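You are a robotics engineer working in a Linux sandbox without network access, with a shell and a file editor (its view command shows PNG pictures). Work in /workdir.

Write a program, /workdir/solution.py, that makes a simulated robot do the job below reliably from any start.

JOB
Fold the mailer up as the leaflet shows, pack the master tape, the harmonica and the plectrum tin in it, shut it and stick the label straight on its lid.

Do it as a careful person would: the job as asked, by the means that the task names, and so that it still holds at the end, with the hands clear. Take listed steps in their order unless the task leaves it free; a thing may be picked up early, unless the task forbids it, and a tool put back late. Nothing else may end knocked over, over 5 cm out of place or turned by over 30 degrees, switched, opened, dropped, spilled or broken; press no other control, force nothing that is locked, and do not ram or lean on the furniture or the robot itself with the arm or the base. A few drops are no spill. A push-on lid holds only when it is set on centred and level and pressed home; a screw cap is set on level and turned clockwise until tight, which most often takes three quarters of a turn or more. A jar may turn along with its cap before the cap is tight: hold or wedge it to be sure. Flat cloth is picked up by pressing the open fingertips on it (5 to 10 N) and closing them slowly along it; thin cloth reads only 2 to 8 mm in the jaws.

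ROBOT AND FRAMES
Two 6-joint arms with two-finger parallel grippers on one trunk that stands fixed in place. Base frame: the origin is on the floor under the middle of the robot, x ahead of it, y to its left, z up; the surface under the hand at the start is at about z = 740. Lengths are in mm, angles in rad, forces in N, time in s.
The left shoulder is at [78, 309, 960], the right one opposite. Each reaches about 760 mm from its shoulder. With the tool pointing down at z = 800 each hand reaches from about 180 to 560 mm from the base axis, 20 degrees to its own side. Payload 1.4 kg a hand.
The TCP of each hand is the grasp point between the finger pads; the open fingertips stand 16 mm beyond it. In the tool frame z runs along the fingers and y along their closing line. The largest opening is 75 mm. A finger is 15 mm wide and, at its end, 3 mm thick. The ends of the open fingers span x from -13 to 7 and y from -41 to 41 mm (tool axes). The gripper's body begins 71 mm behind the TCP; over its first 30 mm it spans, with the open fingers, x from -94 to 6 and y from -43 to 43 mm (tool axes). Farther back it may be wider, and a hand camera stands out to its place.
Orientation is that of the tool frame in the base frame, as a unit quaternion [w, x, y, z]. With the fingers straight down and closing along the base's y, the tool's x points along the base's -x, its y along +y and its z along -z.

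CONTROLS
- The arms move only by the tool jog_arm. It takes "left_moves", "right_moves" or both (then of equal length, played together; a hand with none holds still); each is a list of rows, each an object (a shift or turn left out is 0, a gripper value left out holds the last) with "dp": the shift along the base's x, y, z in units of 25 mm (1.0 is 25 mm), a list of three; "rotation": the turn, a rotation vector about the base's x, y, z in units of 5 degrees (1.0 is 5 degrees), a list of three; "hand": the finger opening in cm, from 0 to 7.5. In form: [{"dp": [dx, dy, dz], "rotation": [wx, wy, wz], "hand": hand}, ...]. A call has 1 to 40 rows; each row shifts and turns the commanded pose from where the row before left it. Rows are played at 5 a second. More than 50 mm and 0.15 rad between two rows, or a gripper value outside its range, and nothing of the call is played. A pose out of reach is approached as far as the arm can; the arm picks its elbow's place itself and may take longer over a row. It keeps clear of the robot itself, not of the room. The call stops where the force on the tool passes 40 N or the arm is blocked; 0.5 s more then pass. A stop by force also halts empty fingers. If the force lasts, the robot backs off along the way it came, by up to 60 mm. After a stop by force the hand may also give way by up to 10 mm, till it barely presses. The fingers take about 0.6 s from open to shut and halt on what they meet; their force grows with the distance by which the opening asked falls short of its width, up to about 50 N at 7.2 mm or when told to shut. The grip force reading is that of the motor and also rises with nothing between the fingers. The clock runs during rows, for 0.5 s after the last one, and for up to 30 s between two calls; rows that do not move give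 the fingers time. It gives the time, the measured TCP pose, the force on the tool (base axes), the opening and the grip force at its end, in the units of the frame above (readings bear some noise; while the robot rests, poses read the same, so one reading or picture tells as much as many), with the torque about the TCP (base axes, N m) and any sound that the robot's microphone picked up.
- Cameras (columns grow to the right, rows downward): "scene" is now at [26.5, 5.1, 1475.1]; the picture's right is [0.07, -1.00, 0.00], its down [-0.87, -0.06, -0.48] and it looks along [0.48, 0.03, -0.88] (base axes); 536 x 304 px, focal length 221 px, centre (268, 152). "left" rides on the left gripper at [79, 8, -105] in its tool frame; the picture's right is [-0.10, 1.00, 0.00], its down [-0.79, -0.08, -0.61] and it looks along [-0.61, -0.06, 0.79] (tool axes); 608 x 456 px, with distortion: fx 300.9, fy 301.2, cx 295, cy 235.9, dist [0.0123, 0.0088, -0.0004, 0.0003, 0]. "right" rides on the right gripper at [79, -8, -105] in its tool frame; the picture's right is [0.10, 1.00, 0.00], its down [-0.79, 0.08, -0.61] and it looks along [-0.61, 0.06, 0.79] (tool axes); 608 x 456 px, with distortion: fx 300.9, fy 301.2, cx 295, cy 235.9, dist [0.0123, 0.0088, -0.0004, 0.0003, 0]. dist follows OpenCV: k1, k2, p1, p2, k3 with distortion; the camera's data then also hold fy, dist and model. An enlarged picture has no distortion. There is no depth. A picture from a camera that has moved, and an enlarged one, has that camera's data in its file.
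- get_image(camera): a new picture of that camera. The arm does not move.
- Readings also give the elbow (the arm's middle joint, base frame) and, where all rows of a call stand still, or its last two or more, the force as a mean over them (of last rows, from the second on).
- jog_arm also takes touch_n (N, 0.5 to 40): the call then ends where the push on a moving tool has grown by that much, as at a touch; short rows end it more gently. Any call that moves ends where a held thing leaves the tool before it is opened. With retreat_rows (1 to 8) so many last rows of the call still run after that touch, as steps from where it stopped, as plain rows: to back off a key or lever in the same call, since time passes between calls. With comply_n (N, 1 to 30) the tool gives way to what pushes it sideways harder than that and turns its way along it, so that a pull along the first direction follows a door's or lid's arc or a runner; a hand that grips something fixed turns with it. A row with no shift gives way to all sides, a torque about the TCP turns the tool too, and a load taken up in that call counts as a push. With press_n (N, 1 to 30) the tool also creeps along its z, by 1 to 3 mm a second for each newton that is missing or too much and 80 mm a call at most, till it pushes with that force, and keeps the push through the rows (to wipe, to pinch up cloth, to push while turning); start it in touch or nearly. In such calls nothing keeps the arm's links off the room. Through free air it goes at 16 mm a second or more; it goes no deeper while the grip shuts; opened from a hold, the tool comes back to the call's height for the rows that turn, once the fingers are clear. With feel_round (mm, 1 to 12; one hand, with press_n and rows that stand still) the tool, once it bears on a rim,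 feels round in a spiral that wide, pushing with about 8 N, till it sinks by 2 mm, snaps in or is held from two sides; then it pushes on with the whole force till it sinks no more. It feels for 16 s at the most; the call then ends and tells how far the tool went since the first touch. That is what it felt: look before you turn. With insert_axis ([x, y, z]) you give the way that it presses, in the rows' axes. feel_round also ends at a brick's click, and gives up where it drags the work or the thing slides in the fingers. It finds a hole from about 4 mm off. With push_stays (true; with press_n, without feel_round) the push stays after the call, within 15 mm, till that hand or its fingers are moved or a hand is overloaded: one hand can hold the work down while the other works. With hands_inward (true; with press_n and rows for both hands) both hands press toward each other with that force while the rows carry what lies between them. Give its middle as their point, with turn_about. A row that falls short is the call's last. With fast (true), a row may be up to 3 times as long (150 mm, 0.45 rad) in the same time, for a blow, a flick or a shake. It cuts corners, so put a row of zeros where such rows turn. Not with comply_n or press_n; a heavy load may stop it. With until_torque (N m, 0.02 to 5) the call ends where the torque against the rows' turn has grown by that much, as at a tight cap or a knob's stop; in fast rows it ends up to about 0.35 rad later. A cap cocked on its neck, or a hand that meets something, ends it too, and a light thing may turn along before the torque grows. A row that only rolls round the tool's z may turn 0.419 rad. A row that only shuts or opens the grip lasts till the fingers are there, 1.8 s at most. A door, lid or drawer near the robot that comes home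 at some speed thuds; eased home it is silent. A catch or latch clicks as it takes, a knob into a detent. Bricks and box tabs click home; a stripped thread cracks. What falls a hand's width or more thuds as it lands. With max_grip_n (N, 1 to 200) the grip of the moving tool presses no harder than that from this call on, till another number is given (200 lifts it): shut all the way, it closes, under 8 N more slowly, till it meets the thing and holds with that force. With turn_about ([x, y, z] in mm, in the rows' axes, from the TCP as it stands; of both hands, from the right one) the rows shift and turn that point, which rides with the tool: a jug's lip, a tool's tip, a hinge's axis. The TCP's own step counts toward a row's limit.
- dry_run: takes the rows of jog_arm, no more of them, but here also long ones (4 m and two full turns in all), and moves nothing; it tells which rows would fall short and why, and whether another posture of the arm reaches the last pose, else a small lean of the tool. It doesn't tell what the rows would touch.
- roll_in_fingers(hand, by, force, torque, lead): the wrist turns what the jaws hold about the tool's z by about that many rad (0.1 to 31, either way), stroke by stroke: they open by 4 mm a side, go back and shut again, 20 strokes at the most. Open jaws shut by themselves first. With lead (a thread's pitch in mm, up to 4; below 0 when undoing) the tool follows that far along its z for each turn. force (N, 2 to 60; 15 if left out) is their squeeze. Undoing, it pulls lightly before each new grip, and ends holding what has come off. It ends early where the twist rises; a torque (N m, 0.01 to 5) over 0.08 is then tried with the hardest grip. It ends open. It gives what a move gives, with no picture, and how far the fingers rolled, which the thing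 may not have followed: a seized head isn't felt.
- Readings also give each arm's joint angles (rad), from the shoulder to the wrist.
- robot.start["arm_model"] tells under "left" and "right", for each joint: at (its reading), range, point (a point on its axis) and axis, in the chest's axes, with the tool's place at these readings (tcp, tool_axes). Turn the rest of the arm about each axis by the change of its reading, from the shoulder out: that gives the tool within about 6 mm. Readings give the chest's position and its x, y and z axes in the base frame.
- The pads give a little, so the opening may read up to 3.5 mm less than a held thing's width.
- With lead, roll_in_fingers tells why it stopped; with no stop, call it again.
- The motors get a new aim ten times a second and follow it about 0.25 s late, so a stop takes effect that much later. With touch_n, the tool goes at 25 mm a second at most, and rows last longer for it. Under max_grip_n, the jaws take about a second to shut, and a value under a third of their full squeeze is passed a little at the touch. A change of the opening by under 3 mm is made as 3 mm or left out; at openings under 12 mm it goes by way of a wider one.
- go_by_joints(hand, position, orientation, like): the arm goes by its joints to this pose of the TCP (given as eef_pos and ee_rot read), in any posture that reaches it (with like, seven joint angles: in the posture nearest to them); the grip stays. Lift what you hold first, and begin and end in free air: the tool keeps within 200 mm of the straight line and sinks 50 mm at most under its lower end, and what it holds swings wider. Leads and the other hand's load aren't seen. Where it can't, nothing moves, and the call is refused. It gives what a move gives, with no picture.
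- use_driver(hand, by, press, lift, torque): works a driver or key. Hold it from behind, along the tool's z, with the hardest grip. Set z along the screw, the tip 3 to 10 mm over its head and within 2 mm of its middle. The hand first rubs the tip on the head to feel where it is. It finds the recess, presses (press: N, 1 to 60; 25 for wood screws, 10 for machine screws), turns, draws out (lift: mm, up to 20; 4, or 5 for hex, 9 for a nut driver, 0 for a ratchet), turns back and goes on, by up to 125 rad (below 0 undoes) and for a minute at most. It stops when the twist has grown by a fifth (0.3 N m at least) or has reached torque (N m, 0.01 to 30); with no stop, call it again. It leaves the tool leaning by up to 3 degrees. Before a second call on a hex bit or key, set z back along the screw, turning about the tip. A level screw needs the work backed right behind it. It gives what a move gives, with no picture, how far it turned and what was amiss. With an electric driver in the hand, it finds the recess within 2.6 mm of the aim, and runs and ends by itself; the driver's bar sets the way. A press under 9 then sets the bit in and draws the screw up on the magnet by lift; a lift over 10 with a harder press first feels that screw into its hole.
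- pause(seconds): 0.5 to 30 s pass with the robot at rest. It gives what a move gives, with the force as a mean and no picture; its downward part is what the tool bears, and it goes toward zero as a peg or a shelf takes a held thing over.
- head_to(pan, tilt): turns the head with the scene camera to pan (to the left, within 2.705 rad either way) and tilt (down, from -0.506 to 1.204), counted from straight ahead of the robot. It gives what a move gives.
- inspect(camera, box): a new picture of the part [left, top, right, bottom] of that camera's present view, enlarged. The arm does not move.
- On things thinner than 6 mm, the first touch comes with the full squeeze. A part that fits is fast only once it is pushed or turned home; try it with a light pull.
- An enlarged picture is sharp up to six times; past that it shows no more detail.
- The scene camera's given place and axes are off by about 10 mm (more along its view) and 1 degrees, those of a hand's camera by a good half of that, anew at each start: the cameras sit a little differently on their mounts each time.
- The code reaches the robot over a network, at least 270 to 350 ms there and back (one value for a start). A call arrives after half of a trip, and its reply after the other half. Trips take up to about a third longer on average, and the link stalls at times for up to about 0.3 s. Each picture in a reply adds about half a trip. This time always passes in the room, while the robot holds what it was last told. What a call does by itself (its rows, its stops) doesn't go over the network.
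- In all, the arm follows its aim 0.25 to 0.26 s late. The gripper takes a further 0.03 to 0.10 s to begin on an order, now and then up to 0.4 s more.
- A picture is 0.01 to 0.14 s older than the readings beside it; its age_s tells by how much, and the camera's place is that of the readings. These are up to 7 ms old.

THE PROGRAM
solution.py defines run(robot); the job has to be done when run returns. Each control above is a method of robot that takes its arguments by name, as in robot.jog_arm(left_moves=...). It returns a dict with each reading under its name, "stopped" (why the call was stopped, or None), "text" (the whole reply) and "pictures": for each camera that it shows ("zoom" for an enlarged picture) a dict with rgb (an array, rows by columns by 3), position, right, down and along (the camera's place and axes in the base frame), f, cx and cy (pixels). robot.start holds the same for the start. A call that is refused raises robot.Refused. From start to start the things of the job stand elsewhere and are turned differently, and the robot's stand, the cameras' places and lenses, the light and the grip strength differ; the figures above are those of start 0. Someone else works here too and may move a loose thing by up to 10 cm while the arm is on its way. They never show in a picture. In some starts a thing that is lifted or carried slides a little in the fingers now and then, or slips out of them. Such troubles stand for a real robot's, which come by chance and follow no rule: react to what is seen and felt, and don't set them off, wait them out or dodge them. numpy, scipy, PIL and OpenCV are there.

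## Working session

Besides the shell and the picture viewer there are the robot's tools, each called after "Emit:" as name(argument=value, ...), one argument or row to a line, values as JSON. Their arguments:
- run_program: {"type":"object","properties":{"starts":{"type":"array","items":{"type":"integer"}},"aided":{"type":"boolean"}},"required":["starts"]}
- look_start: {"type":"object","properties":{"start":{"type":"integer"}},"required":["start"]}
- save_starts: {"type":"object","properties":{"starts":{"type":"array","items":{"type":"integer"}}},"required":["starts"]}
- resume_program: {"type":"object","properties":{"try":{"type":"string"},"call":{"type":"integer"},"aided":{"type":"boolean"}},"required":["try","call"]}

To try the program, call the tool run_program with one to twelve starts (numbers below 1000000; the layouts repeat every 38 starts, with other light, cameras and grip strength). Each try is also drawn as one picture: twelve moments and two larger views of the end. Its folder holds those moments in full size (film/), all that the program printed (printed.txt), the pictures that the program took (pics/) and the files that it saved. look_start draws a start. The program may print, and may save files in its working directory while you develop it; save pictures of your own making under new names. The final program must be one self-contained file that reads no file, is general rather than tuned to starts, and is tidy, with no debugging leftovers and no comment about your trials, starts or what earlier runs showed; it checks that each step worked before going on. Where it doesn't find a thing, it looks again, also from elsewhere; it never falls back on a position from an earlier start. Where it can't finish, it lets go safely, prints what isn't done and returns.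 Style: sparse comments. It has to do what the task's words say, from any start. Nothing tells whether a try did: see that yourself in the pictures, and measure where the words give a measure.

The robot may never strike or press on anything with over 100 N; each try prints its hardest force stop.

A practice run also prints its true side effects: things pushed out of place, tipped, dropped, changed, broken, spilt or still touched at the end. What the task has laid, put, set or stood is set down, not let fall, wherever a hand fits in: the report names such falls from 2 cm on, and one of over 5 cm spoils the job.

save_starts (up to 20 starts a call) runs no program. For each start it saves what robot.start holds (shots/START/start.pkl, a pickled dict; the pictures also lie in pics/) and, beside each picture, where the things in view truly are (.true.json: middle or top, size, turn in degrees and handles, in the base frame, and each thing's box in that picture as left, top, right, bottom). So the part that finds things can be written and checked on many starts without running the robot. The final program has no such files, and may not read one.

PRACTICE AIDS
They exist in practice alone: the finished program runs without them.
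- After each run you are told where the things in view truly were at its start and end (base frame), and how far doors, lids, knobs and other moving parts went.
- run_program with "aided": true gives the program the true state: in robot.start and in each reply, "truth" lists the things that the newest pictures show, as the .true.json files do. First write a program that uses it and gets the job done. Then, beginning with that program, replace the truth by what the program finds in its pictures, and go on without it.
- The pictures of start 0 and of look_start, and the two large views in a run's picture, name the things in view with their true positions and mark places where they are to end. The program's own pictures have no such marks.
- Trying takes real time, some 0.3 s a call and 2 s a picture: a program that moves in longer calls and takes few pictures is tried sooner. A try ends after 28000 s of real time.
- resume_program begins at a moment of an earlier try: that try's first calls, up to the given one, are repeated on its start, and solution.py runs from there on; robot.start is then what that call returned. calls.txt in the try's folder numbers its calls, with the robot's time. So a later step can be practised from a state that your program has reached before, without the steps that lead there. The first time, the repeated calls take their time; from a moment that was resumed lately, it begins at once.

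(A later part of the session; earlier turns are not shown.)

Emit:
run_program(
  starts=[156,4,133,120,18],
  aided=true,
)

```text
start 156: the program ran to its end; ended at 717 s after 288 calls; force stops 1, the hardest at 40 N; side effects: post box right side is still touched; post box right inner is still touched; post box right roll is still touched; picture: runs/094_start156/film.png
truly, at the start (base frame, mm): mailer middle [481.0, 92.0, 741.0], turned -72.0 degrees; master tape middle [472.0, -428.0, 752.0], turned 17.0 degrees; mailer inside top [485.0, 93.0, 743.0], turned -72.0 degrees; harmonica middle [449.0, -335.0, 753.0], turned 10.0 degrees; plectrum tin middle [428.0, -251.0, 752.0], turned 20.0 degrees; label middle [546.0, 451.0, 815.0], turned -119.0 degrees; purple post tray middle [451.0, -343.0, 746.0], turned 14.0 degrees; mailer right front ear middle [427.0, -36.0, 741.0], turned to -0.0 degrees (shut 90.0, open 0.0); mailer right inner wall middle [541.0, -95.0, 741.0], turned to 0.0 degrees (shut 90.0, open 0.0); mailer left inner wall middle [422.0, 279.0, 741.0], turned to 0.0 degrees (shut 90.0, open 0.0); mailer right wall top middle [529.0, -59.0, 741.0], turned to 0.0 degrees (shut 90.0, open 0.0); mailer right outer wall middle [517.0, -22.0, 741.0], turned to -0.0 degrees (shut 90.0, open 0.0); mailer left wall top middle [434.0, 242.0, 741.0], turned to 0.0 degrees (shut 90.0, open 0.0); mailer front wall middle [394.0, 64.0, 741.0], turned to 0.0 degrees (shut 90.0, open 0.0); label feeder middle [579.0, 433.0, 777.0], turned -119.0 degrees; mailer left front ear middle [363.0, 164.0, 741.0], turned to -0.0 degrees (shut 90.0, open 0.0)
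truly, at the end (base frame, mm): mailer middle [437.0, 120.0, 744.0], turned -92.0 degrees; master tape middle [472.0, -428.0, 752.0], turned 17.0 degrees; mailer inside top [441.0, 120.0, 746.0], turned -92.0 degrees; harmonica middle [449.0, -335.0, 753.0], turned 10.0 degrees; plectrum tin middle [428.0, -251.0, 752.0], turned 20.0 degrees; label middle [546.0, 451.0, 815.0], turned -119.0 degrees; mailer right outer wall middle [433.0, 36.0, 777.0], turned to 90.0 degrees (shut 90.0, open 0.0); mailer right inner wall middle [433.0, 42.0, 779.0], turned to 102.0 degrees (shut 90.0, open 0.0); mailer right back ear middle [466.0, 38.0, 777.0], turned to 89.5 degrees (shut 90.0, open 0.0); mailer right wall top middle [433.0, 38.0, 813.0], turned to 78.4 degrees (shut 90.0, open 0.0); mailer right front ear middle [402.0, 40.0, 776.0], turned to 89.5 degrees (shut 90.0, open 0.0); mailer back wall middle [495.0, 116.0, 780.0], turned to 86.7 degrees (shut 90.0, open 0.0); mailer front wall middle [380.0, 121.0, 779.0], turned to 89.8 degrees (shut 90.0, open 0.0); mailer right lid wing middle [496.0, 15.0, 867.0], turned to -0.0 degrees (shut 90.0, open 0.0); mailer lid middle [500.0, 114.0, 870.0], turned to -0.6 degrees (shut 90.0, open 0.0); mailer left back ear middle [500.0, 222.0, 781.0], turned to -0.8 degrees (shut 90.0, open 0.0)
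truly, parts that move: mailer right front ear turns from 90 (shut) to 0 (open) degrees: -0 at the start, -0 to 156.2 on the way, 89.5 at the end; mailer right inner wall turns from 90 (shut) to 0 (open) degrees: 0 at the start, 0 to 119.1 on the way, 102 at the end; mailer left inner wall turns from 90 (shut) to 0 (open) degrees: 0 at the start, -0.1 to 0 on the way, -0.1 at the end; mailer right wall top turns from 90 (shut) to 0 (open) degrees: 0 at the start, -0.2 to 79.6 on the way, 78.4 at the end; mailer right outer wall turns from 90 (shut) to 0 (open) degrees: -0 at the start, -0 to 90.3 on the way, 90 at the end; mailer left wall top turns from 90 (shut) to 0 (open) degrees: 0 at the start, 0 to 1 on the way, 0.3 at the end; mailer front wall turns from 90 (shut) to 0 (open) degrees: 0 at the start, 0 to 132.2 on the way, 89.8 at the end; mailer left front ear turns from 90 (shut) to 0 (open) degrees: -0 at the start, -0 to 0.2 on the way, 0.1 at the end
Trouble: stopped in row 24 (right hand): the force on the tool passed its limit at 40 N (the readings are from after the stop); the commanded pose is now the measured one

start 4: the program ran to its end; ended at 591 s after 239 calls; force stops 1, the hardest at 40 N; side effects: post box right side is still touched; post box right inner is still touched; post box right roll is still touched; picture: runs/094_start4/film.png
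truly, at the start (base frame, mm): mailer middle [481.0, 92.0, 741.0], turned -72.0 degrees; master tape middle [472.0, -428.0, 752.0], turned 17.0 degrees; mailer inside top [485.0, 93.0, 743.0], turned -72.0 degrees; harmonica middle [449.0, -335.0, 753.0], turned 10.0 degrees; plectrum tin middle [428.0, -251.0, 752.0], turned 20.0 degrees; label middle [546.0, 451.0, 815.0], turned -119.0 degrees; mailer right front ear middle [427.0, -36.0, 741.0], turned to -0.0 degrees (shut 90.0, open 0.0); mailer left inner wall middle [422.0, 279.0, 741.0], turned to 0.0 degrees (shut 90.0, open 0.0); purple post tray middle [451.0, -343.0, 746.0], turned 14.0 degrees; mailer left wall top middle [434.0, 242.0, 741.0], turned to 0.0 degrees (shut 90.0, open 0.0); label feeder middle [579.0, 433.0, 777.0], turned -119.0 degrees; mailer front wall middle [394.0, 64.0, 741.0], turned to 0.0 degrees (shut 90.0, open 0.0); mailer right inner wall middle [541.0, -95.0, 741.0], turned to 0.0 degrees (shut 90.0, open 0.0); mailer right wall top middle [529.0, -59.0, 741.0], turned to 0.0 degrees (shut 90.0, open 0.0); mailer left front ear middle [363.0, 164.0, 741.0], turned to -0.0 degrees (shut 90.0, open 0.0); mailer left outer wall middle [445.0, 205.0, 741.0], turned to -0.0 degrees (shut 90.0, open 0.0)
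truly, at the end (base frame, mm): mailer middle [429.0, 121.0, 742.0], turned -91.0 degrees; master tape middle [472.0, -428.0, 752.0], turned 17.0 degrees; mailer inside top [433.0, 121.0, 743.0], turned -91.0 degrees; harmonica middle [449.0, -335.0, 753.0], turned 10.0 degrees; plectrum tin middle [428.0, -251.0, 752.0], turned 20.0 degrees; label middle [546.0, 451.0, 815.0], turned -119.0 degrees; mailer right outer wall middle [428.0, 38.0, 777.0], turned to 90.0 degrees (shut 90.0, open 0.0); mailer right inner wall middle [428.0, 44.0, 779.0], turned to 100.3 degrees (shut 90.0, open 0.0); mailer right back ear middle [460.0, 41.0, 777.0], turned to 89.6 degrees (shut 90.0, open 0.0); mailer right wall top middle [428.0, 41.0, 813.0], turned to 80.1 degrees (shut 90.0, open 0.0); mailer right front ear middle [395.0, 42.0, 776.0], turned to 89.6 degrees (shut 90.0, open 0.0); mailer back wall middle [487.0, 120.0, 777.0], turned to 87.7 degrees (shut 90.0, open 0.0); mailer front wall middle [371.0, 122.0, 777.0], turned to 88.2 degrees (shut 90.0, open 0.0); mailer right lid wing middle [489.0, 22.0, 867.0], turned to 0.0 degrees (shut 90.0, open 0.0); mailer lid middle [491.0, 120.0, 867.0], turned to -0.6 degrees (shut 90.0, open 0.0); mailer left back ear middle [489.0, 225.0, 776.0], turned to -0.7 degrees (shut 90.0, open 0.0)
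truly, parts that move: mailer right front ear turns from 90 (shut) to 0 (open) degrees: -0 at the start, -0 to 164.3 on the way, 89.6 at the end; mailer left inner wall turns from 90 (shut) to 0 (open) degrees: 0 at the start, -0.1 to 0 on the way, -0.1 at the end; mailer left wall top turns from 90 (shut) to 0 (open) degrees: 0 at the start, 0 to 1 on the way, 0.2 at the end; mailer front wall turns from 90 (shut) to 0 (open) degrees: 0 at the start, 0 to 131 on the way, 88.2 at the end; mailer right inner wall turns from 90 (shut) to 0 (open) degrees: 0 at the start, 0 to 107.4 on the way, 100.3 at the end; mailer right wall top turns from 90 (shut) to 0 (open) degrees: 0 at the start, -0.1 to 80.1 on the way, 80.1 at the end; mailer left front ear turns from 90 (shut) to 0 (open) degrees: -0 at the start, -0 to 0.1 on the way, 0.1 at the end; mailer left outer wall turns from 90 (shut) to 0 (open) degrees: -0 at the start, -0 to 0.6 on the way, 0.4 at the end
Trouble: stopped in row 26 (right hand): the force on the tool passed its limit at 40 N (the readings are from after the stop); the commanded pose is now the measured one

start 133: the program ran to its end; ended at 1091 s after 518 calls; force stops 0; side effects: none; picture: runs/094_start133/film.png
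truly, at the start (base frame, mm): mailer middle [370.0, 55.0, 741.0], turned -37.0 degrees; master tape middle [313.0, -231.0, 752.0], turned -114.0 degrees; mailer inside top [373.0, 58.0, 743.0], turned -37.0 degrees; harmonica middle [398.0, -275.0, 753.0], turned -121.0 degrees; plectrum tin middle [476.0, -314.0, 752.0], turned -111.0 degrees; label middle [380.0, 438.0, 815.0], turned -88.0 degrees; mailer left outer wall middle [275.0, 126.0, 741.0], turned to -0.0 degrees (shut 90.0, open 0.0); mailer left front ear middle [232.0, 45.0, 741.0], turned to -0.0 degrees (shut 90.0, open 0.0); purple post tray middle [391.0, -271.0, 746.0], turned -117.0 degrees; mailer front wall middle [316.0, -19.0, 741.0], turned to 0.0 degrees (shut 90.0, open 0.0); mailer left wall top middle [244.0, 149.0, 741.0], turned to 0.0 degrees (shut 90.0, open 0.0); mailer right front ear middle [401.0, -81.0, 741.0], turned to -0.0 degrees (shut 90.0, open 0.0); mailer left back ear middle [340.0, 190.0, 741.0], turned to 0.0 degrees (shut 90.0, open 0.0); mailer back wall middle [425.0, 129.0, 741.0], turned to -0.0 degrees (shut 90.0, open 0.0); mailer left inner wall middle [213.0, 172.0, 741.0], turned to 0.0 degrees (shut 90.0, open 0.0); mailer right outer wall middle [466.0, -16.0, 741.0], turned to -0.0 degrees (shut 90.0, open 0.0)
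truly, at the end (base frame, mm): mailer middle [450.0, 82.0, 741.0], turned -90.0 degrees; master tape middle [313.0, -231.0, 752.0], turned -114.0 degrees; mailer inside top [454.0, 82.0, 743.0], turned -90.0 degrees; harmonica middle [398.0, -275.0, 753.0], turned -121.0 degrees; plectrum tin middle [476.0, -314.0, 752.0], turned -111.0 degrees; label middle [380.0, 438.0, 815.0], turned -88.0 degrees; mailer left front ear middle [383.0, 187.0, 774.0], turned to 0.1 degrees (shut 90.0, open 0.0); purple post tray middle [391.0, -271.0, 746.0], turned -117.0 degrees; mailer left inner wall middle [449.0, 278.0, 742.0], turned to -0.0 degrees (shut 90.0, open 0.0); mailer left wall top middle [450.0, 240.0, 742.0], turned to -0.0 degrees (shut 90.0, open 0.0); label feeder middle [418.0, 440.0, 777.0], turned -88.0 degrees; mailer left outer wall middle [450.0, 201.0, 742.0], turned to 0.0 degrees (shut 90.0, open 0.0); mailer front wall middle [383.0, 81.0, 775.0], turned to 72.6 degrees (shut 90.0, open 0.0); mailer left lid wing middle [539.0, 180.0, 863.0], turned to 0.2 degrees (shut 90.0, open 0.0); mailer left back ear middle [515.0, 187.0, 774.0], turned to -0.5 degrees (shut 90.0, open 0.0); mailer right inner wall middle [451.0, -35.0, 826.0], turned to 74.4 degrees (shut 90.0, open 0.0)
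truly, parts that move: mailer left outer wall turns from 90 (shut) to 0 (open) degrees: -0 at the start, -0 to 2.5 on the way, 0 at the end; mailer left front ear turns from 90 (shut) to 0 (open) degrees: -0 at the start, -0 to 0.3 on the way, 0.1 at the end; mailer front wall turns from 90 (shut) to 0 (open) degrees: 0 at the start, 0 to 133.1 on the way, 72.6 at the end; mailer left wall top turns from 90 (shut) to 0 (open) degrees: 0 at the start, 0 to 0 on the way, -0 at the end; mailer right front ear turns from 90 (shut) to 0 (open) degrees: -0 at the start, -0 to 163.9 on the way, 91.5 at the end; mailer left back ear turns from 90 (shut) to 0 (open) degrees: 0 at the start, -12.9 to 0.4 on the way, -0.5 at the end; mailer back wall turns from 90 (shut) to 0 (open) degrees: -0 at the start, -0.1 to 141.3 on the way, 75.1 at the end; mailer left inner wall turns from 90 (shut) to 0 (open) degrees: 0 at the start, 0 to 0 on the way, -0 at the end
Trouble: the right wall did not click home
Trouble: the right wall did not click home
Trouble: the left hand missed the front wall
Trouble: the mailer could not be made out
Trouble: the left hand missed the front wall
Trouble: the mailer could not be made out
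Trouble: the mailer could not be made out

start 120: the program ran to its end; ended at 545 s after 228 calls; force stops 0; side effects: post box right side is still touched; post box right inner is still touched; post box right roll is still touched; picture: runs/094_start120/film.png
truly, at the start (base frame, mm): mailer middle [339.0, -64.0, 741.0], turned -92.0 degrees; master tape middle [446.0, -345.0, 752.0], turned 130.0 degrees; mailer inside top [343.0, -64.0, 743.0], turned -92.0 degrees; harmonica middle [370.0, -403.0, 753.0], turned 123.0 degrees; plectrum tin middle [300.0, -455.0, 752.0], turned 133.0 degrees; label middle [417.0, 378.0, 815.0], turned -96.0 degrees; mailer right inner wall middle [332.0, -260.0, 741.0], turned to 0.0 degrees (shut 90.0, open 0.0); mailer right wall top middle [334.0, -222.0, 741.0], turned to 0.0 degrees (shut 90.0, open 0.0); mailer left front ear middle [252.0, 44.0, 741.0], turned to -0.0 degrees (shut 90.0, open 0.0); mailer left outer wall middle [343.0, 55.0, 741.0], turned to -0.0 degrees (shut 90.0, open 0.0); mailer right outer wall middle [335.0, -183.0, 741.0], turned to -0.0 degrees (shut 90.0, open 0.0); mailer left wall top middle [344.0, 94.0, 741.0], turned to 0.0 degrees (shut 90.0, open 0.0); mailer front wall middle [247.0, -61.0, 741.0], turned to 0.0 degrees (shut 90.0, open 0.0); mailer right front ear middle [245.0, -166.0, 741.0], turned to -0.0 degrees (shut 90.0, open 0.0); mailer left inner wall middle [345.0, 132.0, 741.0], turned to 0.0 degrees (shut 90.0, open 0.0); mailer right back ear middle [426.0, -172.0, 741.0], turned to 0.0 degrees (shut 90.0, open 0.0)
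truly, at the end (base frame, mm): mailer middle [427.0, 56.0, 742.0], turned -90.0 degrees; master tape middle [446.0, -345.0, 752.0], turned 130.0 degrees; mailer inside top [431.0, 56.0, 744.0], turned -90.0 degrees; label middle [417.0, 378.0, 815.0], turned -96.0 degrees; mailer right outer wall middle [427.0, -28.0, 777.0], turned to 90.0 degrees (shut 90.0, open 0.0); mailer right inner wall middle [427.0, -22.0, 779.0], turned to 101.9 degrees (shut 90.0, open 0.0); mailer right back ear middle [460.0, -25.0, 777.0], turned to 89.5 degrees (shut 90.0, open 0.0); mailer right wall top middle [427.0, -25.0, 813.0], turned to 78.4 degrees (shut 90.0, open 0.0); mailer right front ear middle [394.0, -25.0, 776.0], turned to 89.5 degrees (shut 90.0, open 0.0); mailer back wall middle [486.0, 55.0, 778.0], turned to 86.5 degrees (shut 90.0, open 0.0); mailer front wall middle [369.0, 55.0, 778.0], turned to 88.1 degrees (shut 90.0, open 0.0); mailer right lid wing middle [491.0, -44.0, 867.0], turned to 0.1 degrees (shut 90.0, open 0.0); mailer lid middle [492.0, 54.0, 868.0], turned to -0.6 degrees (shut 90.0, open 0.0); mailer left back ear middle [486.0, 160.0, 778.0], turned to -0.8 degrees (shut 90.0, open 0.0); mailer left front ear middle [369.0, 161.0, 778.0], turned to -1.0 degrees (shut 90.0, open 0.0); mailer left outer wall middle [427.0, 175.0, 744.0], turned to 0.1 degrees (shut 90.0, open 0.0)
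truly, parts that move: mailer right inner wall turns from 90 (shut) to 0 (open) degrees: 0 at the start, 0 to 110.3 on the way, 101.9 at the end; mailer right wall top turns from 90 (shut) to 0 (open) degrees: 0 at the start, 0 to 79.8 on the way, 78.4 at the end; mailer left front ear turns from 90 (shut) to 0 (open) degrees: -0 at the start, -3.4 to 0.3 on the way, -1 at the end; mailer left outer wall turns from 90 (shut) to 0 (open) degrees: -0 at the start, -0.1 to 0.6 on the way, 0.1 at the end; mailer right outer wall turns from 90 (shut) to 0 (open) degrees: -0 at the start, -0 to 90.1 on the way, 90 at the end; mailer left wall top turns from 90 (shut) to 0 (open) degrees: 0 at the start, 0 to 0.9 on the way, 0.3 at the end; mailer front wall turns from 90 (shut) to 0 (open) degrees: 0 at the start, 0 to 136.4 on the way, 88.1 at the end; mailer right front ear turns from 90 (shut) to 0 (open) degrees: -0 at the start, -3.4 to 164.3 on the way, 89.5 at the end

start 18: the program ran to its end; ended at 671 s after 302 calls; force stops 0; side effects: post tray was pushed out of place; post box right side is still touched; post box right inner is still touched; post box right roll is still touched; picture: runs/094_start18/film.png
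truly, at the start (base frame, mm): mailer middle [389.0, 96.0, 741.0], turned -156.0 degrees; master tape middle [343.0, -280.0, 752.0], turned -100.0 degrees; mailer inside top [390.0, 92.0, 743.0], turned -156.0 degrees; harmonica middle [436.0, -302.0, 753.0], turned -107.0 degrees; plectrum tin middle [521.0, -322.0, 752.0], turned -97.0 degrees; label middle [436.0, 317.0, 815.0], turned -77.0 degrees; mailer right outer wall middle [280.0, 48.0, 741.0], turned to -0.0 degrees (shut 90.0, open 0.0); mailer right lid wing middle [371.0, -111.0, 741.0], turned to 0.0 degrees (shut 90.0, open 0.0); mailer right front ear middle [256.0, 137.0, 741.0], turned to -0.0 degrees (shut 90.0, open 0.0); mailer right wall top middle [244.0, 33.0, 741.0], turned to 0.0 degrees (shut 90.0, open 0.0); mailer front wall middle [352.0, 180.0, 741.0], turned to 0.0 degrees (shut 90.0, open 0.0); mailer right back ear middle [329.0, -29.0, 741.0], turned to 0.0 degrees (shut 90.0, open 0.0); mailer back wall middle [426.0, 11.0, 741.0], turned to -0.0 degrees (shut 90.0, open 0.0); mailer right inner wall middle [209.0, 17.0, 741.0], turned to 0.0 degrees (shut 90.0, open 0.0); purple post tray middle [429.0, -301.0, 746.0], turned -103.0 degrees; mailer tuck flap middle [496.0, -151.0, 741.0], turned to -0.0 degrees (shut 90.0, open 0.0)
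truly, at the end (base frame, mm): mailer middle [431.0, 9.0, 742.0], turned -89.0 degrees; mailer inside top [435.0, 9.0, 744.0], turned -89.0 degrees; label middle [436.0, 317.0, 815.0], turned -77.0 degrees; mailer right outer wall middle [432.0, -74.0, 777.0], turned to 90.0 degrees (shut 90.0, open 0.0); mailer right inner wall middle [431.0, -68.0, 779.0], turned to 101.8 degrees (shut 90.0, open 0.0); mailer right back ear middle [465.0, -71.0, 777.0], turned to 89.5 degrees (shut 90.0, open 0.0); mailer right front ear middle [399.0, -71.0, 777.0], turned to 89.5 degrees (shut 90.0, open 0.0); mailer right wall top middle [431.0, -71.0, 813.0], turned to 78.5 degrees (shut 90.0, open 0.0); mailer back wall middle [489.0, 10.0, 778.0], turned to 86.9 degrees (shut 90.0, open 0.0); mailer front wall middle [372.0, 8.0, 777.0], turned to 87.5 degrees (shut 90.0, open 0.0); mailer right lid wing middle [495.0, -89.0, 867.0], turned to 0.0 degrees (shut 90.0, open 0.0); mailer lid middle [494.0, 9.0, 868.0], turned to -0.6 degrees (shut 90.0, open 0.0); mailer left back ear middle [488.0, 115.0, 777.0], turned to -0.6 degrees (shut 90.0, open 0.0); mailer left front ear middle [371.0, 113.0, 777.0], turned to -0.4 degrees (shut 90.0, open 0.0); mailer left outer wall middle [429.0, 128.0, 743.0], turned to 0.0 degrees (shut 90.0, open 0.0); mailer tuck flap middle [500.0, 8.0, 954.0], turned to -0.9 degrees (shut 90.0, open 0.0)
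truly, parts that move: mailer right outer wall turns from 90 (shut) to 0 (open) degrees: -0 at the start, -0 to 90.4 on the way, 90 at the end; mailer right lid wing turns from 90 (shut) to 0 (open) degrees: 0 at the start, 0 to 0.1 on the way, 0 at the end; mailer right front ear turns from 90 (shut) to 0 (open) degrees: -0 at the start, -9.7 to 167.4 on the way, 89.5 at the end; mailer right wall top turns from 90 (shut) to 0 (open) degrees: 0 at the start, 0 to 80.9 on the way, 78.5 at the end; mailer front wall turns from 90 (shut) to 0 (open) degrees: 0 at the start, 0 to 139.8 on the way, 87.5 at the end; mailer right back ear turns from 90 (shut) to 0 (open) degrees: 0 at the start, -13.6 to 157.2 on the way, 89.5 at the end; mailer back wall turns from 90 (shut) to 0 (open) degrees: -0 at the start, -0 to 141.6 on the way, 86.9 at the end; mailer right inner wall turns from 90 (shut) to 0 (open) degrees: 0 at the start, 0 to 128.9 on the way, 101.8 at the end
Trouble: the right wall did not click home
```

```bash
cd /workdir; for s in 156 4 133 120 18; do echo == $s; grep "FAULT\|straight\|mismatch\|gauge\|rolled\|FAILED\|CHECKPOINT\|Trouble" runs/094_start$s/log.txt | cut -c1-330; done
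```

```text
== 156
FAULT 0 0
CHECKPOINT look call 57 t 103.6
FAILED stopped in row 24 (right hand): the force on the tool passed its limit at 40 N (the readings are from after the stop); the commanded pose is now the measured one ['back_wall:100', 'bring:85', 'slide_blank:176', 'slide:169', 'drag:197', 'move:64', 'play:33', 'play:100', 'give_up:113'] @485,120,0,-87 front=0.2 fearL=0.2 top
CHECKPOINT back call 184 t 437.6
CHECKPOINT front call 219 t 536.7
straight @433,116,2,-92 back=92.4 front=90.2 lid=-0.4 bearR=89.0 fearR=89.9
mismatch [(55, 85639), (59, 79149), (63, 71445), (67, 62111), (71, 54869), (75, 44041), (79, 32019), (83, 19844), (87, 25145), (91, 33896), (95, 42794)]
gauge {'back': 83} @433,116,1,-92 back=80.7 front=89.1 bearR=89.0 fearR=89.9
rolled 11.4 @433,117,0,-92 back=81.5 front=89.3 bearR=89.7 fearR=89.6 innerR=113.3 outerR=90.0 topR=63.5
CHECKPOINT right call 288 t 716.3
== 4
FAULT 2 1
CHECKPOINT look call 55 t 101.5
FAILED stopped in row 26 (right hand): the force on the tool passed its limit at 40 N (the readings are from after the stop); the commanded pose is now the measured one ['back_wall:100', 'bring:85', 'slide_blank:176', 'slide:169', 'drag:197', 'move:64', 'play:33', 'play:100', 'give_up:113'] @482,123,0,-92 topL=1.0 innerR=0.2
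CHECKPOINT back call 140 t 327.0
CHECKPOINT front call 175 t 425.6
straight @428,120,1,-91 back=59.7 front=88.4 topL=0.2 bearR=92.0 fearR=94.9
mismatch [(55, 23729), (59, 16055), (63, 12035), (67, 20437), (71, 30871), (75, 41410), (79, 50191), (83, 58033), (87, 67457), (91, 75650), (95, 83267)]
gauge {'back': 67} @428,120,1,-91 front=88.4 topL=0.2 bearR=92.0 fearR=94.9
straight @428,120,4,-91 back=92.4 front=91.8 outerL=0.6 topL=0.2 lid=-0.5 bearR=92.0 fearR=94.9 outerR=0.3
mismatch [(55, 73603), (59, 67308), (63, 59838), (67, 53073), (71, 45612), (75, 35675), (79, 22915), (83, 10534), (87, 15535), (91, 24746), (95, 32696)]
gauge {'back': 83} @428,120,1,-91 back=81.9 front=88.5 outerL=0.6 bearR=92.0 fearR=94.8 outerR=0.2
rolled 15.6 @429,121,0,-91 back=82.5 front=88.5 outerL=0.6 bearR=92.3 fearR=93.2 innerR=94.3 outerR=90.4 topR=75.6
CHECKPOINT right call 239 t 591.0
== 133
FAULT 3 3
CHECKPOINT look call 55 t 103.0
CHECKPOINT back call 149 t 340.7
CHECKPOINT front call 184 t 438.9
straight @427,120,1,-93 back=59.9 front=88.6 bearR=88.6 fearR=94.4
mismatch [(55, 28269), (59, 18866), (63, 20106), (67, 30965), (71, 42760), (75, 52523), (79, 61004), (83, 70512), (87, 81449), (91, 90438), (95, 96593)]
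gauge {'back': 67} @427,120,1,-93 back=59.9 front=88.6 bearR=88.6 fearR=94.4
straight @427,120,1,-93 back=59.9 front=88.6 bearR=88.6 fearR=94.4
mismatch [(55, 28847), (59, 19464), (63, 18455), (67, 29083), (71, 40966), (75, 50861), (79, 58875), (83, 68384), (87, 79403), (91, 88934), (95, 95114)]
gauge {'back': 67} @427,120,1,-93 back=60.0 front=88.6 bearR=88.6 fearR=94.4
straight @427,120,1,-93 back=60.0 front=88.6 bearR=88.6 fearR=94.3
mismatch [(55, 27281), (59, 17702), (63, 19271), (67, 30662), (71, 42505), (75, 52002), (79, 60479), (83, 70358), (87, 81291), (91, 90370), (95, 96527)]
gauge {'back': 67} @427,120,1,-93 back=60.0 front=88.7 bearR=88.6 fearR=94.3
rolled 20.7 @427,120,0,-93 back=61.4 front=88.6 bearR=90.0 fearR=92.4 innerR=113.0 outerR=89.9 topR=47.5
FAILED the right wall did not click home ['right_wall:131', 'right_work:118', 'make_side_wall:262', 'latch_side_wall:252'] @432,120,1,-93 back=67.5 front=88.1 outerL=0.6 bearR=89.1 fearR=90.3 innerR=113.3 outerR=89.3 topR=37.4
straight @442,72,5,-92 back=84.1 front=92.4 lid=-0.5 bearR=88.5 fearR=94.3 innerR=68.7 outerR=42.6 topR=29.0
mismatch [(55, 68024), (59, 62003), (63, 54993), (67, 48845), (71, 41708), (75, 31148), (79, 20068), (83, 20501), (87, 29657), (91, 37487), (95, 42922)]
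gauge {'back': 83} @442,72,1,-92 back=82.2 front=87.6 outerL=0.7 bearR=88.5 fearR=94.3 innerR=68.7 outerR=43.6 topR=29.0
rolled 67.1 @446,75,3,-89 back=91.7 front=87.9 outerL=0.7 lid=-1.3 bearR=137.4 fearR=94.3 innerR=124.1 wingR=-3.0 outerR=86.4 topR=-13.3
FAILED the right wall did not click home ['right_wall:131', 'right_work:118', 'make_side_wall:262', 'latch_side_wall:252'] @460,78,0,-90 back=80.8 front=82.8 outerL=0.4 bearR=88.6 fearR=91.5 innerR=103.5 wingR=-1.2 outerR=47.2 topR=10.2
FAILED the left hand missed the front wall ['right_wall:131', 'right_work:113', 'hold_front:180', 'check_pinch:112'] @450,82,0,-90 back=75.1 front=72.6 bearL=-0.5 wingL=0.2 lid=-0.4 bearR=88.5 fearR=91.5
FAILED the mailer could not be made out ['look_again:325', 'locate:142'] @450,82,0,-90 front=72.6 bearL=-0.5 wingL=0.2 innerR=74.4
FAILED the left hand missed the front wall ['right_wall:131', 'right_work:113', 'hold_front:180', 'check_pinch:112'] @450,82,0,-90 back=75.1 front=72.6 bearL=-0.5 wingL=0.2 lid=-0.4 bearR=88.5 fearR=91.5
FAILED the mailer could not be made out ['look_again:325', 'locate:142'] @450,82,0,-90 front=72.6 bearL=-0.5 wingL=0.2 innerR=74.4
FAILED the mailer could not be made out ['look_again:325', 'locate:142'] @450,82,0,-90 front=72.6 bearL=-0.5 wingL=0.2
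== 120
FAULT 4 0
CHECKPOINT look call 55 t 101.0
CHECKPOINT back call 135 t 302.3
CHECKPOINT front call 170 t 397.9
straight @429,55,4,-91 back=92.4 front=91.9 fearL=-1.0 outerL=0.6 lid=-0.4 bearR=87.4 fearR=94.7 wingR=0.2 outerR=0.4
mismatch [(55, 72332), (59, 65464), (63, 58084), (67, 51209), (71, 44056), (75, 34364), (79, 21803), (83, 11908), (87, 19475), (91, 28143), (95, 36125)]
gauge {'back': 83} @429,55,1,-91 back=81.8 front=88.0 fearL=-1.0 outerL=0.6 bearR=87.4 fearR=94.7 wingR=0.2 outerR=0.3
rolled 10.8 @429,55,0,-91 back=82.0 front=88.1 fearL=-1.0 outerL=0.5 bearR=89.6 fearR=90.1 innerR=110.3 wingR=0.2 outerR=90.0 topR=67.6
CHECKPOINT right call 228 t 545.0
== 18
FAULT 1 3
CHECKPOINT look call 55 t 98.9
CHECKPOINT back call 103 t 222.1
CHECKPOINT front call 138 t 315.6
straight @436,4,1,-91 back=60.1 front=88.2 fearL=-0.6 bearR=90.6 fearR=96.6
mismatch [(55, 33103), (59, 24991), (63, 19399), (67, 29646), (71, 40827), (75, 50431), (79, 57961), (83, 67156), (87, 77528), (91, 86001), (95, 91944)]
gauge {'back': 67} @436,4,1,-91 back=60.1 front=88.2 fearL=-0.6 bearR=90.6 fearR=96.6
straight @436,4,1,-91 back=60.2 front=88.3 fearL=-0.6 bearR=90.6 fearR=96.6
mismatch [(55, 31787), (59, 23686), (63, 18914), (67, 29702), (71, 40913), (75, 50594), (79, 58395), (83, 67808), (87, 78491), (91, 86672), (95, 92362)]
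gauge {'back': 67} @436,4,1,-91 back=60.2 front=88.3 fearL=-0.6 bearR=90.6 fearR=96.6
straight @436,4,1,-91 back=60.2 front=88.3 fearL=-0.6 bearR=90.6 fearR=96.6
mismatch [(55, 33637), (59, 25637), (63, 20611), (67, 31160), (71, 42576), (75, 52603), (79, 60273), (83, 69551), (87, 80228), (91, 88822), (95, 94907)]
gauge {'back': 67} @436,4,1,-91 back=60.2 front=88.3 fearL=-0.6 bearR=90.6 fearR=96.6
rolled 19.2 @437,4,0,-91 back=61.7 front=88.4 fearL=-0.5 bearR=90.0 fearR=91.7 innerR=115.4 outerR=90.0 topR=48.8
FAILED the right wall did not click home ['right_wall:131', 'right_work:118', 'make_side_wall:262', 'latch_side_wall:252'] @442,3,3,-91 back=68.0 front=89.6 fearL=-0.5 outerL=0.6 bearR=89.2 fearR=89.9 innerR=114.4 outerR=89.4 topR=33.6
straight @429,7,6,-92 back=84.2 front=92.4 fearL=-0.5 outerL=1.3 bearR=84.9 fearR=89.9 innerR=72.8 outerR=52.7 topR=31.3
mismatch [(55, 65032), (59, 59200), (63, 52764), (67, 46016), (71, 39417), (75, 31131), (79, 21709), (83, 12791), (87, 17706), (91, 26312), (95, 32845)]
gauge {'back': 83} @429,7,1,-92 back=82.5 front=87.5 fearL=-0.4 outerL=0.7 bearR=84.9 fearR=89.9 innerR=72.8 outerR=51.3 topR=31.3
rolled 27.6 @432,9,0,-90 back=86.9 front=86.9 fearL=-0.4 outerL=0.6 bearR=91.5 fearR=92.1 innerR=128.9 outerR=90.4 topR=18.9
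CHECKPOINT right call 302 t 670.8
```

View /workdir/runs/094_start18/film.png

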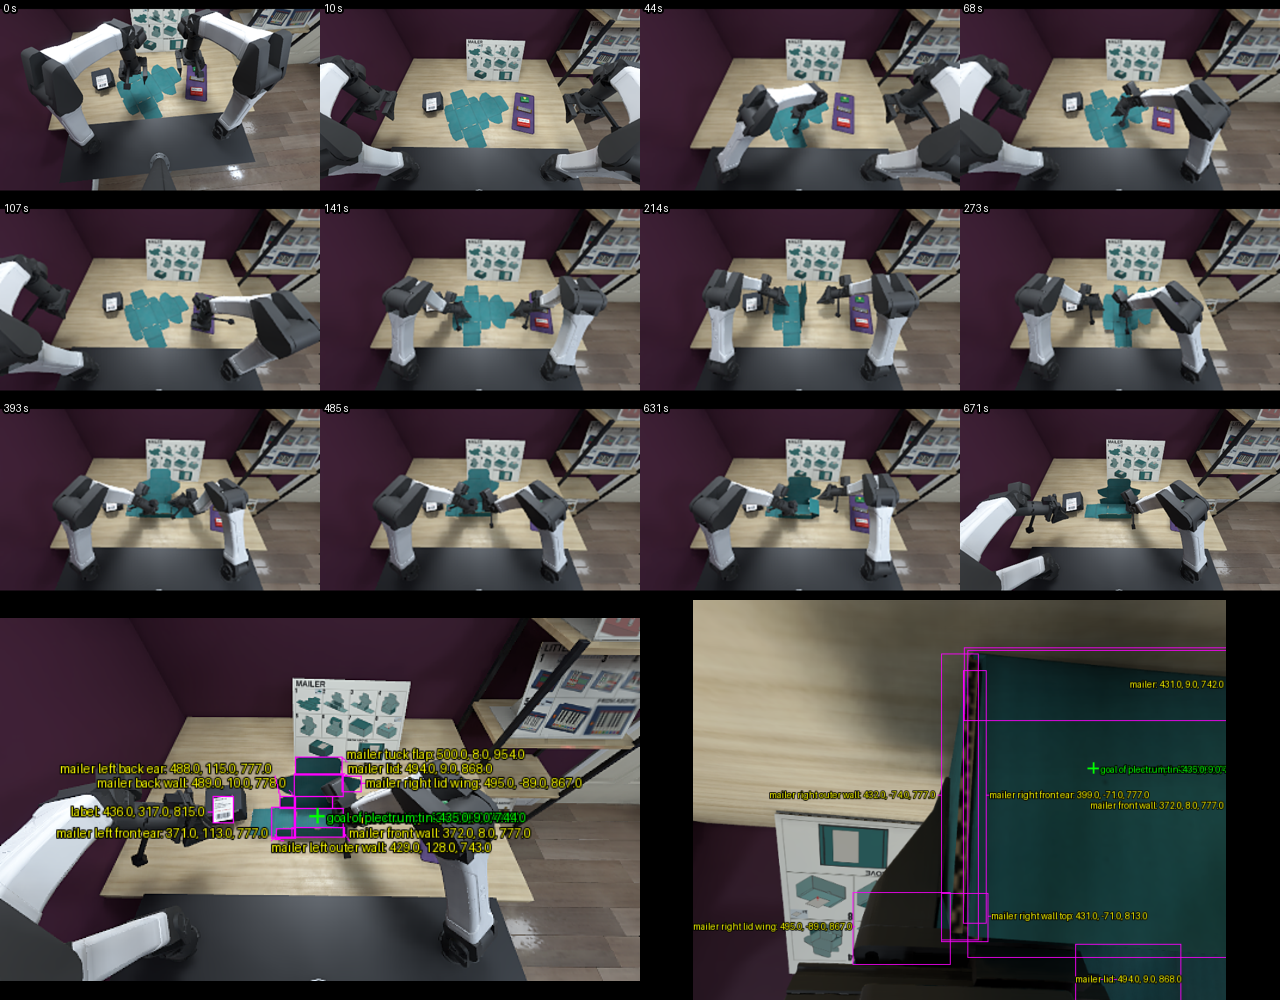

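```bash
cd /workdir; cat runs/091_start156/printed.txt; sed -n 40,215p job.py
```

```text
Trouble: stopped in row 24 (right hand): the force on the tool passed its limit at 40 N (the readings are from after the stop); the commanded pose is now the measured one
Trouble: the right wall did not click home
Trouble: stopped in row 4 (right hand): the force on the tool passed its limit at 40 N (the readings are from after the stop); the commanded pose is now the measured one
Trouble: stopped in row 6 (right hand): the arm was blocked; the commanded pose is now the measured one
Trouble: the right wall did not click home
Trouble: stopped in row 7 (right hand): the arm was blocked; the commanded pose is now the measured one
The mailer is folded, packed, shut and labelled.
    survey(rig, find_blank(rig, m))
    log('table', rig.table[1] + MIDDLE, rig.table[2] + MIDDLE, 'leaflet', rig.things['leaflet'][:, 0].min(initial=9e3))
    note_tray(rig, find(rig, m, TRAY, TABLE + 8))
    note_label(rig, find(rig, m, LABEL, TABLE + 75))
    for a in rig.arms:
        sight_fingers(rig, a)
        for _ in range(3):
            if calibrate_arm(rig, m, a) & (locate(rig, m, hands=()) < 6):
                break
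        else:
            raise Failed('the %s hand could not see the blank well enough' % a.hand)


def find_tray(rig, m):
    go(rig, m, rig.right, park_pose(rig.right), 75, rest=1)
    note_tray(rig, find(rig, m, TRAY, TABLE + 8, rig.tray[:3, 3]))


def roomy_place(rig, m, options, *steps):
    """Where the mailer should stand for these steps; if it is cramped there or on the way, the tray is first pulled aside."""
    goal, room = place_for(rig, m, options, *steps)
    tray = cKDTree(rig.things['tray'])
    passing = min(tray.query(Mailer(T, m.angles).cloud())[0].min() for T in slide_path(rig, m, goal))
    log('passing', passing)
    if min(room, passing + 4) > 14 or rig.tray_home is not None:
        return goal, room
    if rig.right.contact is RAIL:
        leave_wall(rig, m, rig.right)
    find_tray(rig, m)
    plan, room = plan_tray(rig, m, tray_shifts(rig, range(-90, 61, 30), range(-130, -69, 20), (0, -130)))
    log('aside', (plan[1] - rig.tray)[:2, 3], room)
    pull_tray(rig, m, *plan)
    find_tray(rig, m)
    return place_for(rig, m, options, *steps)


def bring(rig, m, mover, options, *steps):
    """Move the mailer until there is room round it for these steps."""
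    goal, best = roomy_place(rig, m, options, *steps)
    for _ in range(12):
        if mover is slide_by_floor:
            goal = level(*goal[:2, 3], yaw_of(m.T))
        shift, turn = gap(m.T, goal)
        if shift < 50 and turn < 9 and (shift < 8 and turn < 3 or place_for(rig, m, [(0, m.T)], *steps)[1] > min(best, 22) - 5):
            return
        mover(rig, m, goal)
    raise Failed('the mailer could not be slid into place')


def check_folds(rig, m, *names):
    """Stand back and see whether these panels stay folded."""
    stand_by(rig, m)
    free = {'back': 8 * ('front' in names), 'lid': 8, **dict.fromkeys(names, 15)}
    locate(rig, m, {n: s for n, s in free.items() if s}, rivals=[{n: 0} for n in names])
    if min(m.angles[n] for n in names) < 45:
        raise Failed('a panel did not stay folded')


def back_wall(rig, m):
    if m.angles.get('back', 0) < 10:
        bring(rig, m, slide_blank, places(408, 71, 179), fold_back_wall)
    fold_back_wall(rig, m)
    check_folds(rig, m, 'back')


def front_wall(rig, m):
    bring(rig, m, slide_by_floor, places(408, 31, yaw_of(m.T), (0,)), fold_front_wall)
    fold_front_wall(rig, m)
    check_folds(rig, m, 'front')


def right_work(rig, m):
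    L, R = rig.arms
    hold_front(rig, m, L, 16)
    fold_ears(rig, m, R)
    outer, top, inner = side_angles(m, R)
    if outer < 20 or top + inner >= 40:
        straighten_back(rig, m, R)
    make_side_wall(rig, m, R)
    release(rig, L, 36, 55)
    stand_by(rig, m, L)


def right_wall(rig, m):
    def turn_round(rig, m, goal):
        go(rig, m, rig.left, park_pose(rig.left))
        carry(rig, m, slide_path(rig, m, goal))
        stand_by(rig, m)
        locate(rig, m, dict(back=8, lid=5, front=5), (12, 12, 6))
    if 'right' not in m.latched:
        bring(rig, m, turn_round, places(430, -3, -91), right_work)
        right_work(rig, m)


def left_work(rig, m):
    L = rig.left
    fold_ears(rig, m, L)
    make_side_wall(rig, m, L)
    leave_wall(rig, m, L)


def left_wall(rig, m):
    L, R = rig.arms
    if 'left' not in m.latched:
        shift_by_wall(rig, m, R, roomy_place(rig, m, places(420, -75, -92), left_work)[0])
        locate(rig, m, hands=(), least=.3)
        left_work(rig, m)
        stand_by(rig, m, L)
    m.angles.update(front=88, back=88)
    things = np.vstack([obstacles(rig), tray_solid(rig.tray if rig.tray_home is None else rig.tray_home)])
    shift_by_wall(rig, m, R, place_for(rig, m, places(433, -93, -92), fold_right_flaps, fold_loose_wing, shut_mailer, things=things)[0])
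    leave_wall(rig, m, R)
    stand_by(rig, m, R)
    locate(rig, m, dict(lid=8))


def pack_thing(thing, rig, m):
    find_tray(rig, m)
    shows = shows_inside(rig, m, thing)
    if shows < rig.empty.setdefault(thing.name, shows) + .2:
        pick(rig, m, thing, find(rig, m, thing, LYING, rig.tray[:3, 3]))
        put_in(rig, m, thing)
        go(rig, m, rig.right, park_pose(rig.right), 75, rest=1)
        locate(rig, m, hands=('left',))
        if shows_inside(rig, m, thing) < shows + .08:
            raise Failed('the %s does not show in the mailer' % thing.name)
    m.contents.append(thing)


def return_tray(rig, m):
    for _ in range(3):
        if rig.tray_home is None:
            return
        find_tray(rig, m)
        home = rig.tray_home @ level(0, 0, 180 * (rig.tray_home[:3, 0] @ rig.tray[:3, 0] < 0), 0)
        if np.all(np.array(gap(home, rig.tray)) < (20, 10)):
            return stand_by(rig, m)
        pull_tray(rig, m, *plan_tray(rig, m, [(0, home)])[0])
    raise Failed('the tray is not back in its place')


def stands_out(m, a):
    return m.angles.get(wing(a), 0) < 84


def check_wing(rig, m, a):
    gauge(rig, m, wing(a))
    if stands_out(m, a):
        raise Failed('the %s wing did not stay folded' % a.hand)


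def fold_right_flaps(rig, m):
    L, R = rig.arms
    pinch_lid(rig, m)
    if m.angles.setdefault('tuck', 0) < 45:
        fold_tuck(rig, m)
    if stands_out(m, R):
        fold_wing(rig, m, R, loose=False)
    release(rig, L, 45, 95)


def fold_loose_wing(rig, m, a=None):
    a = a or rig.left
    other = rig.arms[a is rig.left]
    hold_front(rig, m, other, 6)
    fold_wing(rig, m, a, loose=True)
    release(rig, other, 36, 55)


def right_flaps(rig, m):
    stand_by(rig, m)
    locate(rig, m, dict(lid=8))
    fold_right_flaps(rig, m)
    check_folds(rig, m, 'tuck')
    check_wing(rig, m, rig.right)
```

```bash
cd /workdir; sed -n 160,315p task.py
```

```text
def fold_ears(rig, m, a):
    for end, name in ((-1, 'fear'), (1, 'bear')):
        if name + a.hand[0].upper() not in m.angles:
            fold_ear(rig, m, a, end)
            m.angles[name + a.hand[0].upper()] = 82


def front_grasp(m, a, back=0):
    angle = m.angles['front']
    return backed(placed(crease(m.T, 0, -56.5, -90), polar(angle, 46, -30 * a.side), flap_axes(min(90 - angle, 3), 42, 0, a.side)), back)


def hold_front(rig, m, a, force):
    """Pinch the front wall, hold it upright and press the mailer on the table by it."""
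    go(rig, m, a, front_grasp(m, a, 55), 36, rest=1)
    confirm(rig, m)
    rig.move({a: front_grasp(m, a)}, speed=12, rest=1)
    rig.grip(a, 0, 3)
    check_pinch(a, 'front wall')
    m.angles['front'] = 88
    rig.move({a: front_grasp(m, a)}, push={a: DOWN * force}, speed=4, rest=1)
    log('front pinch', a.opening, rig.angles())


def release(rig, a, opening, back):
    rig.move({}, push={a: 0 * UP}, grip={a: opening}, rest=2)
    rig.move({a: backed(a.aim, back)}, speed=20)


def side_wall(a, *angles):
    return {name + a.hand[0].upper(): angle for name, angle in zip(('outer', 'top', 'inner', 'fear', 'bear'), angles)}


def side_angles(m, a):
    return [m.angles.get(name, 0) for name in side_wall(a, 0, 0, 0)]


def roll_side_wall(rig, m, a):
    """Stand the wall up, then let one finger roll its inner half over while the other backs the outer half."""
    F, way, (outer, top, inner) = side_frame(m, a), -a.side, side_angles(m, a)
    y, m.clicks = -14 * way, rig.clicks

    def jaws(angle, lean, opening, _):
        ridge = polar(90, 71) + polar(90 + angle / 2, 6.8)
        return placed(F, ridge + polar(90 + angle, 50, y, 1.5), flap_axes(lean, 25, 0, way), (1, way * opening / 2, 16))
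    steps = ROLL
    if top + inner < 40:
        go(rig, m, a, over_edge(F, way, 145.4, 0), 0)
        get_under(rig, a, F, way, 145.4, 0, outer)
        sweep(rig, a, F, way, [(28, 134, 0, 58, 24, .5), (48, 128, y, 62, 22, .8),
                               (70, 124, y, 60, 22, 1), (90, 121, y, 54, 25, 1)], speed=14)
    else:
        steps = steps[2:]
        go(rig, m, a, pose(100 * F[:3, 0]) @ jaws(*steps[0]), 74)
    rig.move({a: [jaws(*s) for s in steps]}, grip={a: [s[2] for s in steps]}, push={a: [DOWN * s[3] for s in steps]}, speed=7, spin=4)
    log('rolled', a.opening, rig.angles())
    rig.grip(a, 0, 4)
    log('squeezed', a.opening, rig.angles())
    if a.opening < 5:
        raise Failed('the %s wall is not in the jaws' % a.hand)


def astride(m, a, z, lean=0):
    """The jaws over this arm's side wall, tilted so that the gripper's rail comes down on its top."""
    return placed(side_frame(m, a), (-3.4, -16 * a.side, z), flap_axes(lean, 41, 0, -a.side), (6, 0, 16))


def latch_side_wall(rig, m, a):
    """Squeeze the wall together, then press its top flat and rock the hand until both tabs have clicked."""
    def latched():
        return rig.clicks >= m.clicks + 2
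    for _ in range(3):
        rig.grip(a, 25, 2)
        rig.move({a: astride(m, a, 22)}, push={a: 0 * UP}, speed=8, rest=1)
        rig.grip(a, 0, 4)
        log('again', a.opening, rig.angles())
        rig.grip(a, 0, 2, max_grip_n=3)
        a.contact = RAIL
        rig.move({a: astride(m, a, 14)}, push={a: DOWN * 6}, speed=5)
        for lean in (0, -4, -8, -8) * 4:
            rig.move({a: astride(m, a, 9, lean)}, push={a: DOWN * 18}, speed=5, rest=3)
            log('latch', lean, a.opening, rig.clicks - m.clicks, rig.angles())
            if latched():
                break
        rig.move({a: astride(m, a, 9)}, push={a: DOWN * 12}, grip={a: 0}, rest=3, max_grip_n=200)
        if latched():
            m.angles.update(side_wall(a, 90, 90, 90, 90, 90), front=87, back=86)
            m.latched.append(a.hand)
            m.doubts = []
            return
    raise Failed('the %s wall did not click home' % a.hand)


def make_side_wall(rig, m, a):
    outer, top, _ = side_angles(m, a)
    m.doubts = [side_wall(a, *angles) for angles in ((0, 0, 0), (40, 0, 0), (48, 0, 75), (52, 35, 70), (90, 90, 90))]
    if min(outer, top) < 60:
        roll_side_wall(rig, m, a)
    else:
        take_wall(rig, m, a)
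    latch_side_wall(rig, m, a)


def over_wall(m, a):
    return pose(m.T[:3, :3] @ (0, -55, 90)) @ astride(m, a, 14)


def take_wall(rig, m, a):
    go(rig, m, a, over_wall(m, a), 34, rest=1)
    confirm(rig, m)
    rig.move({a: astride(m, a, 14)}, speed=12, rest=1)
    rig.grip(a, 0, 4)
    a.contact = RAIL


def leave_wall(rig, m, a):
    rig.move({a: astride(m, a, 14)}, push={a: 0 * UP}, speed=8)
    a.contact = TIP
    rig.grip(a, 34, 2)
    rig.move({a: over_wall(m, a)}, speed=20)


def shift_by_wall(rig, m, a, goal):
    if a.contact is not RAIL:
        take_wall(rig, m, a)
    rig.move({a: astride(m, a, 11)}, push={a: 0 * UP})
    m.T = goal
    rig.move({a: astride(m, a, 11)}, speed=12, spin=4)
    rig.move({a: astride(m, a, 9)}, push={a: DOWN * 13}, rest=1)


def straighten_back(rig, m, a):
    """Push the back wall upright from behind, until it is seen to stay so; leaning, it lifts its ear into the side wall's way."""
    F, way = side_frame(m, a), -a.side

    def at(angle, x=-15, lean=76, twist=7):
        y, _, z = polar(angle, 45, 0, 1.5)
        return placed(F, (x, (56.5 + y) * way, z), flap_axes(lean, twist, 4, way), (6, 0, 16))
    start, ahead = min(m.angles['back'], 70) - 21, -m.T[:3, 1]
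    for _ in range(3):
        go(rig, m, a, at(start, 45, 62, 16), 0)
        rig.move({a: [at(start, 15), at(start), at(80), at(94)]}, push={a: [0 * UP, 0 * UP, ahead, 2.5 * ahead]}, speed=8, rest=8)
        log('straight', rig.angles())
        rig.move({a: [at(85), at(76), at(68)]}, push={a: [ahead, 0 * UP]}, speed=4)
        rig.move({a: [at(68, 15), at(68, 45, 62, 16)]}, speed=15)
        m.angles['back'] = 83
        if not isinstance(rig, Rehearsal):
            gauge(rig, m, 'back', choices=(67, 83))
        if m.angles['back'] > 75:
            return
```

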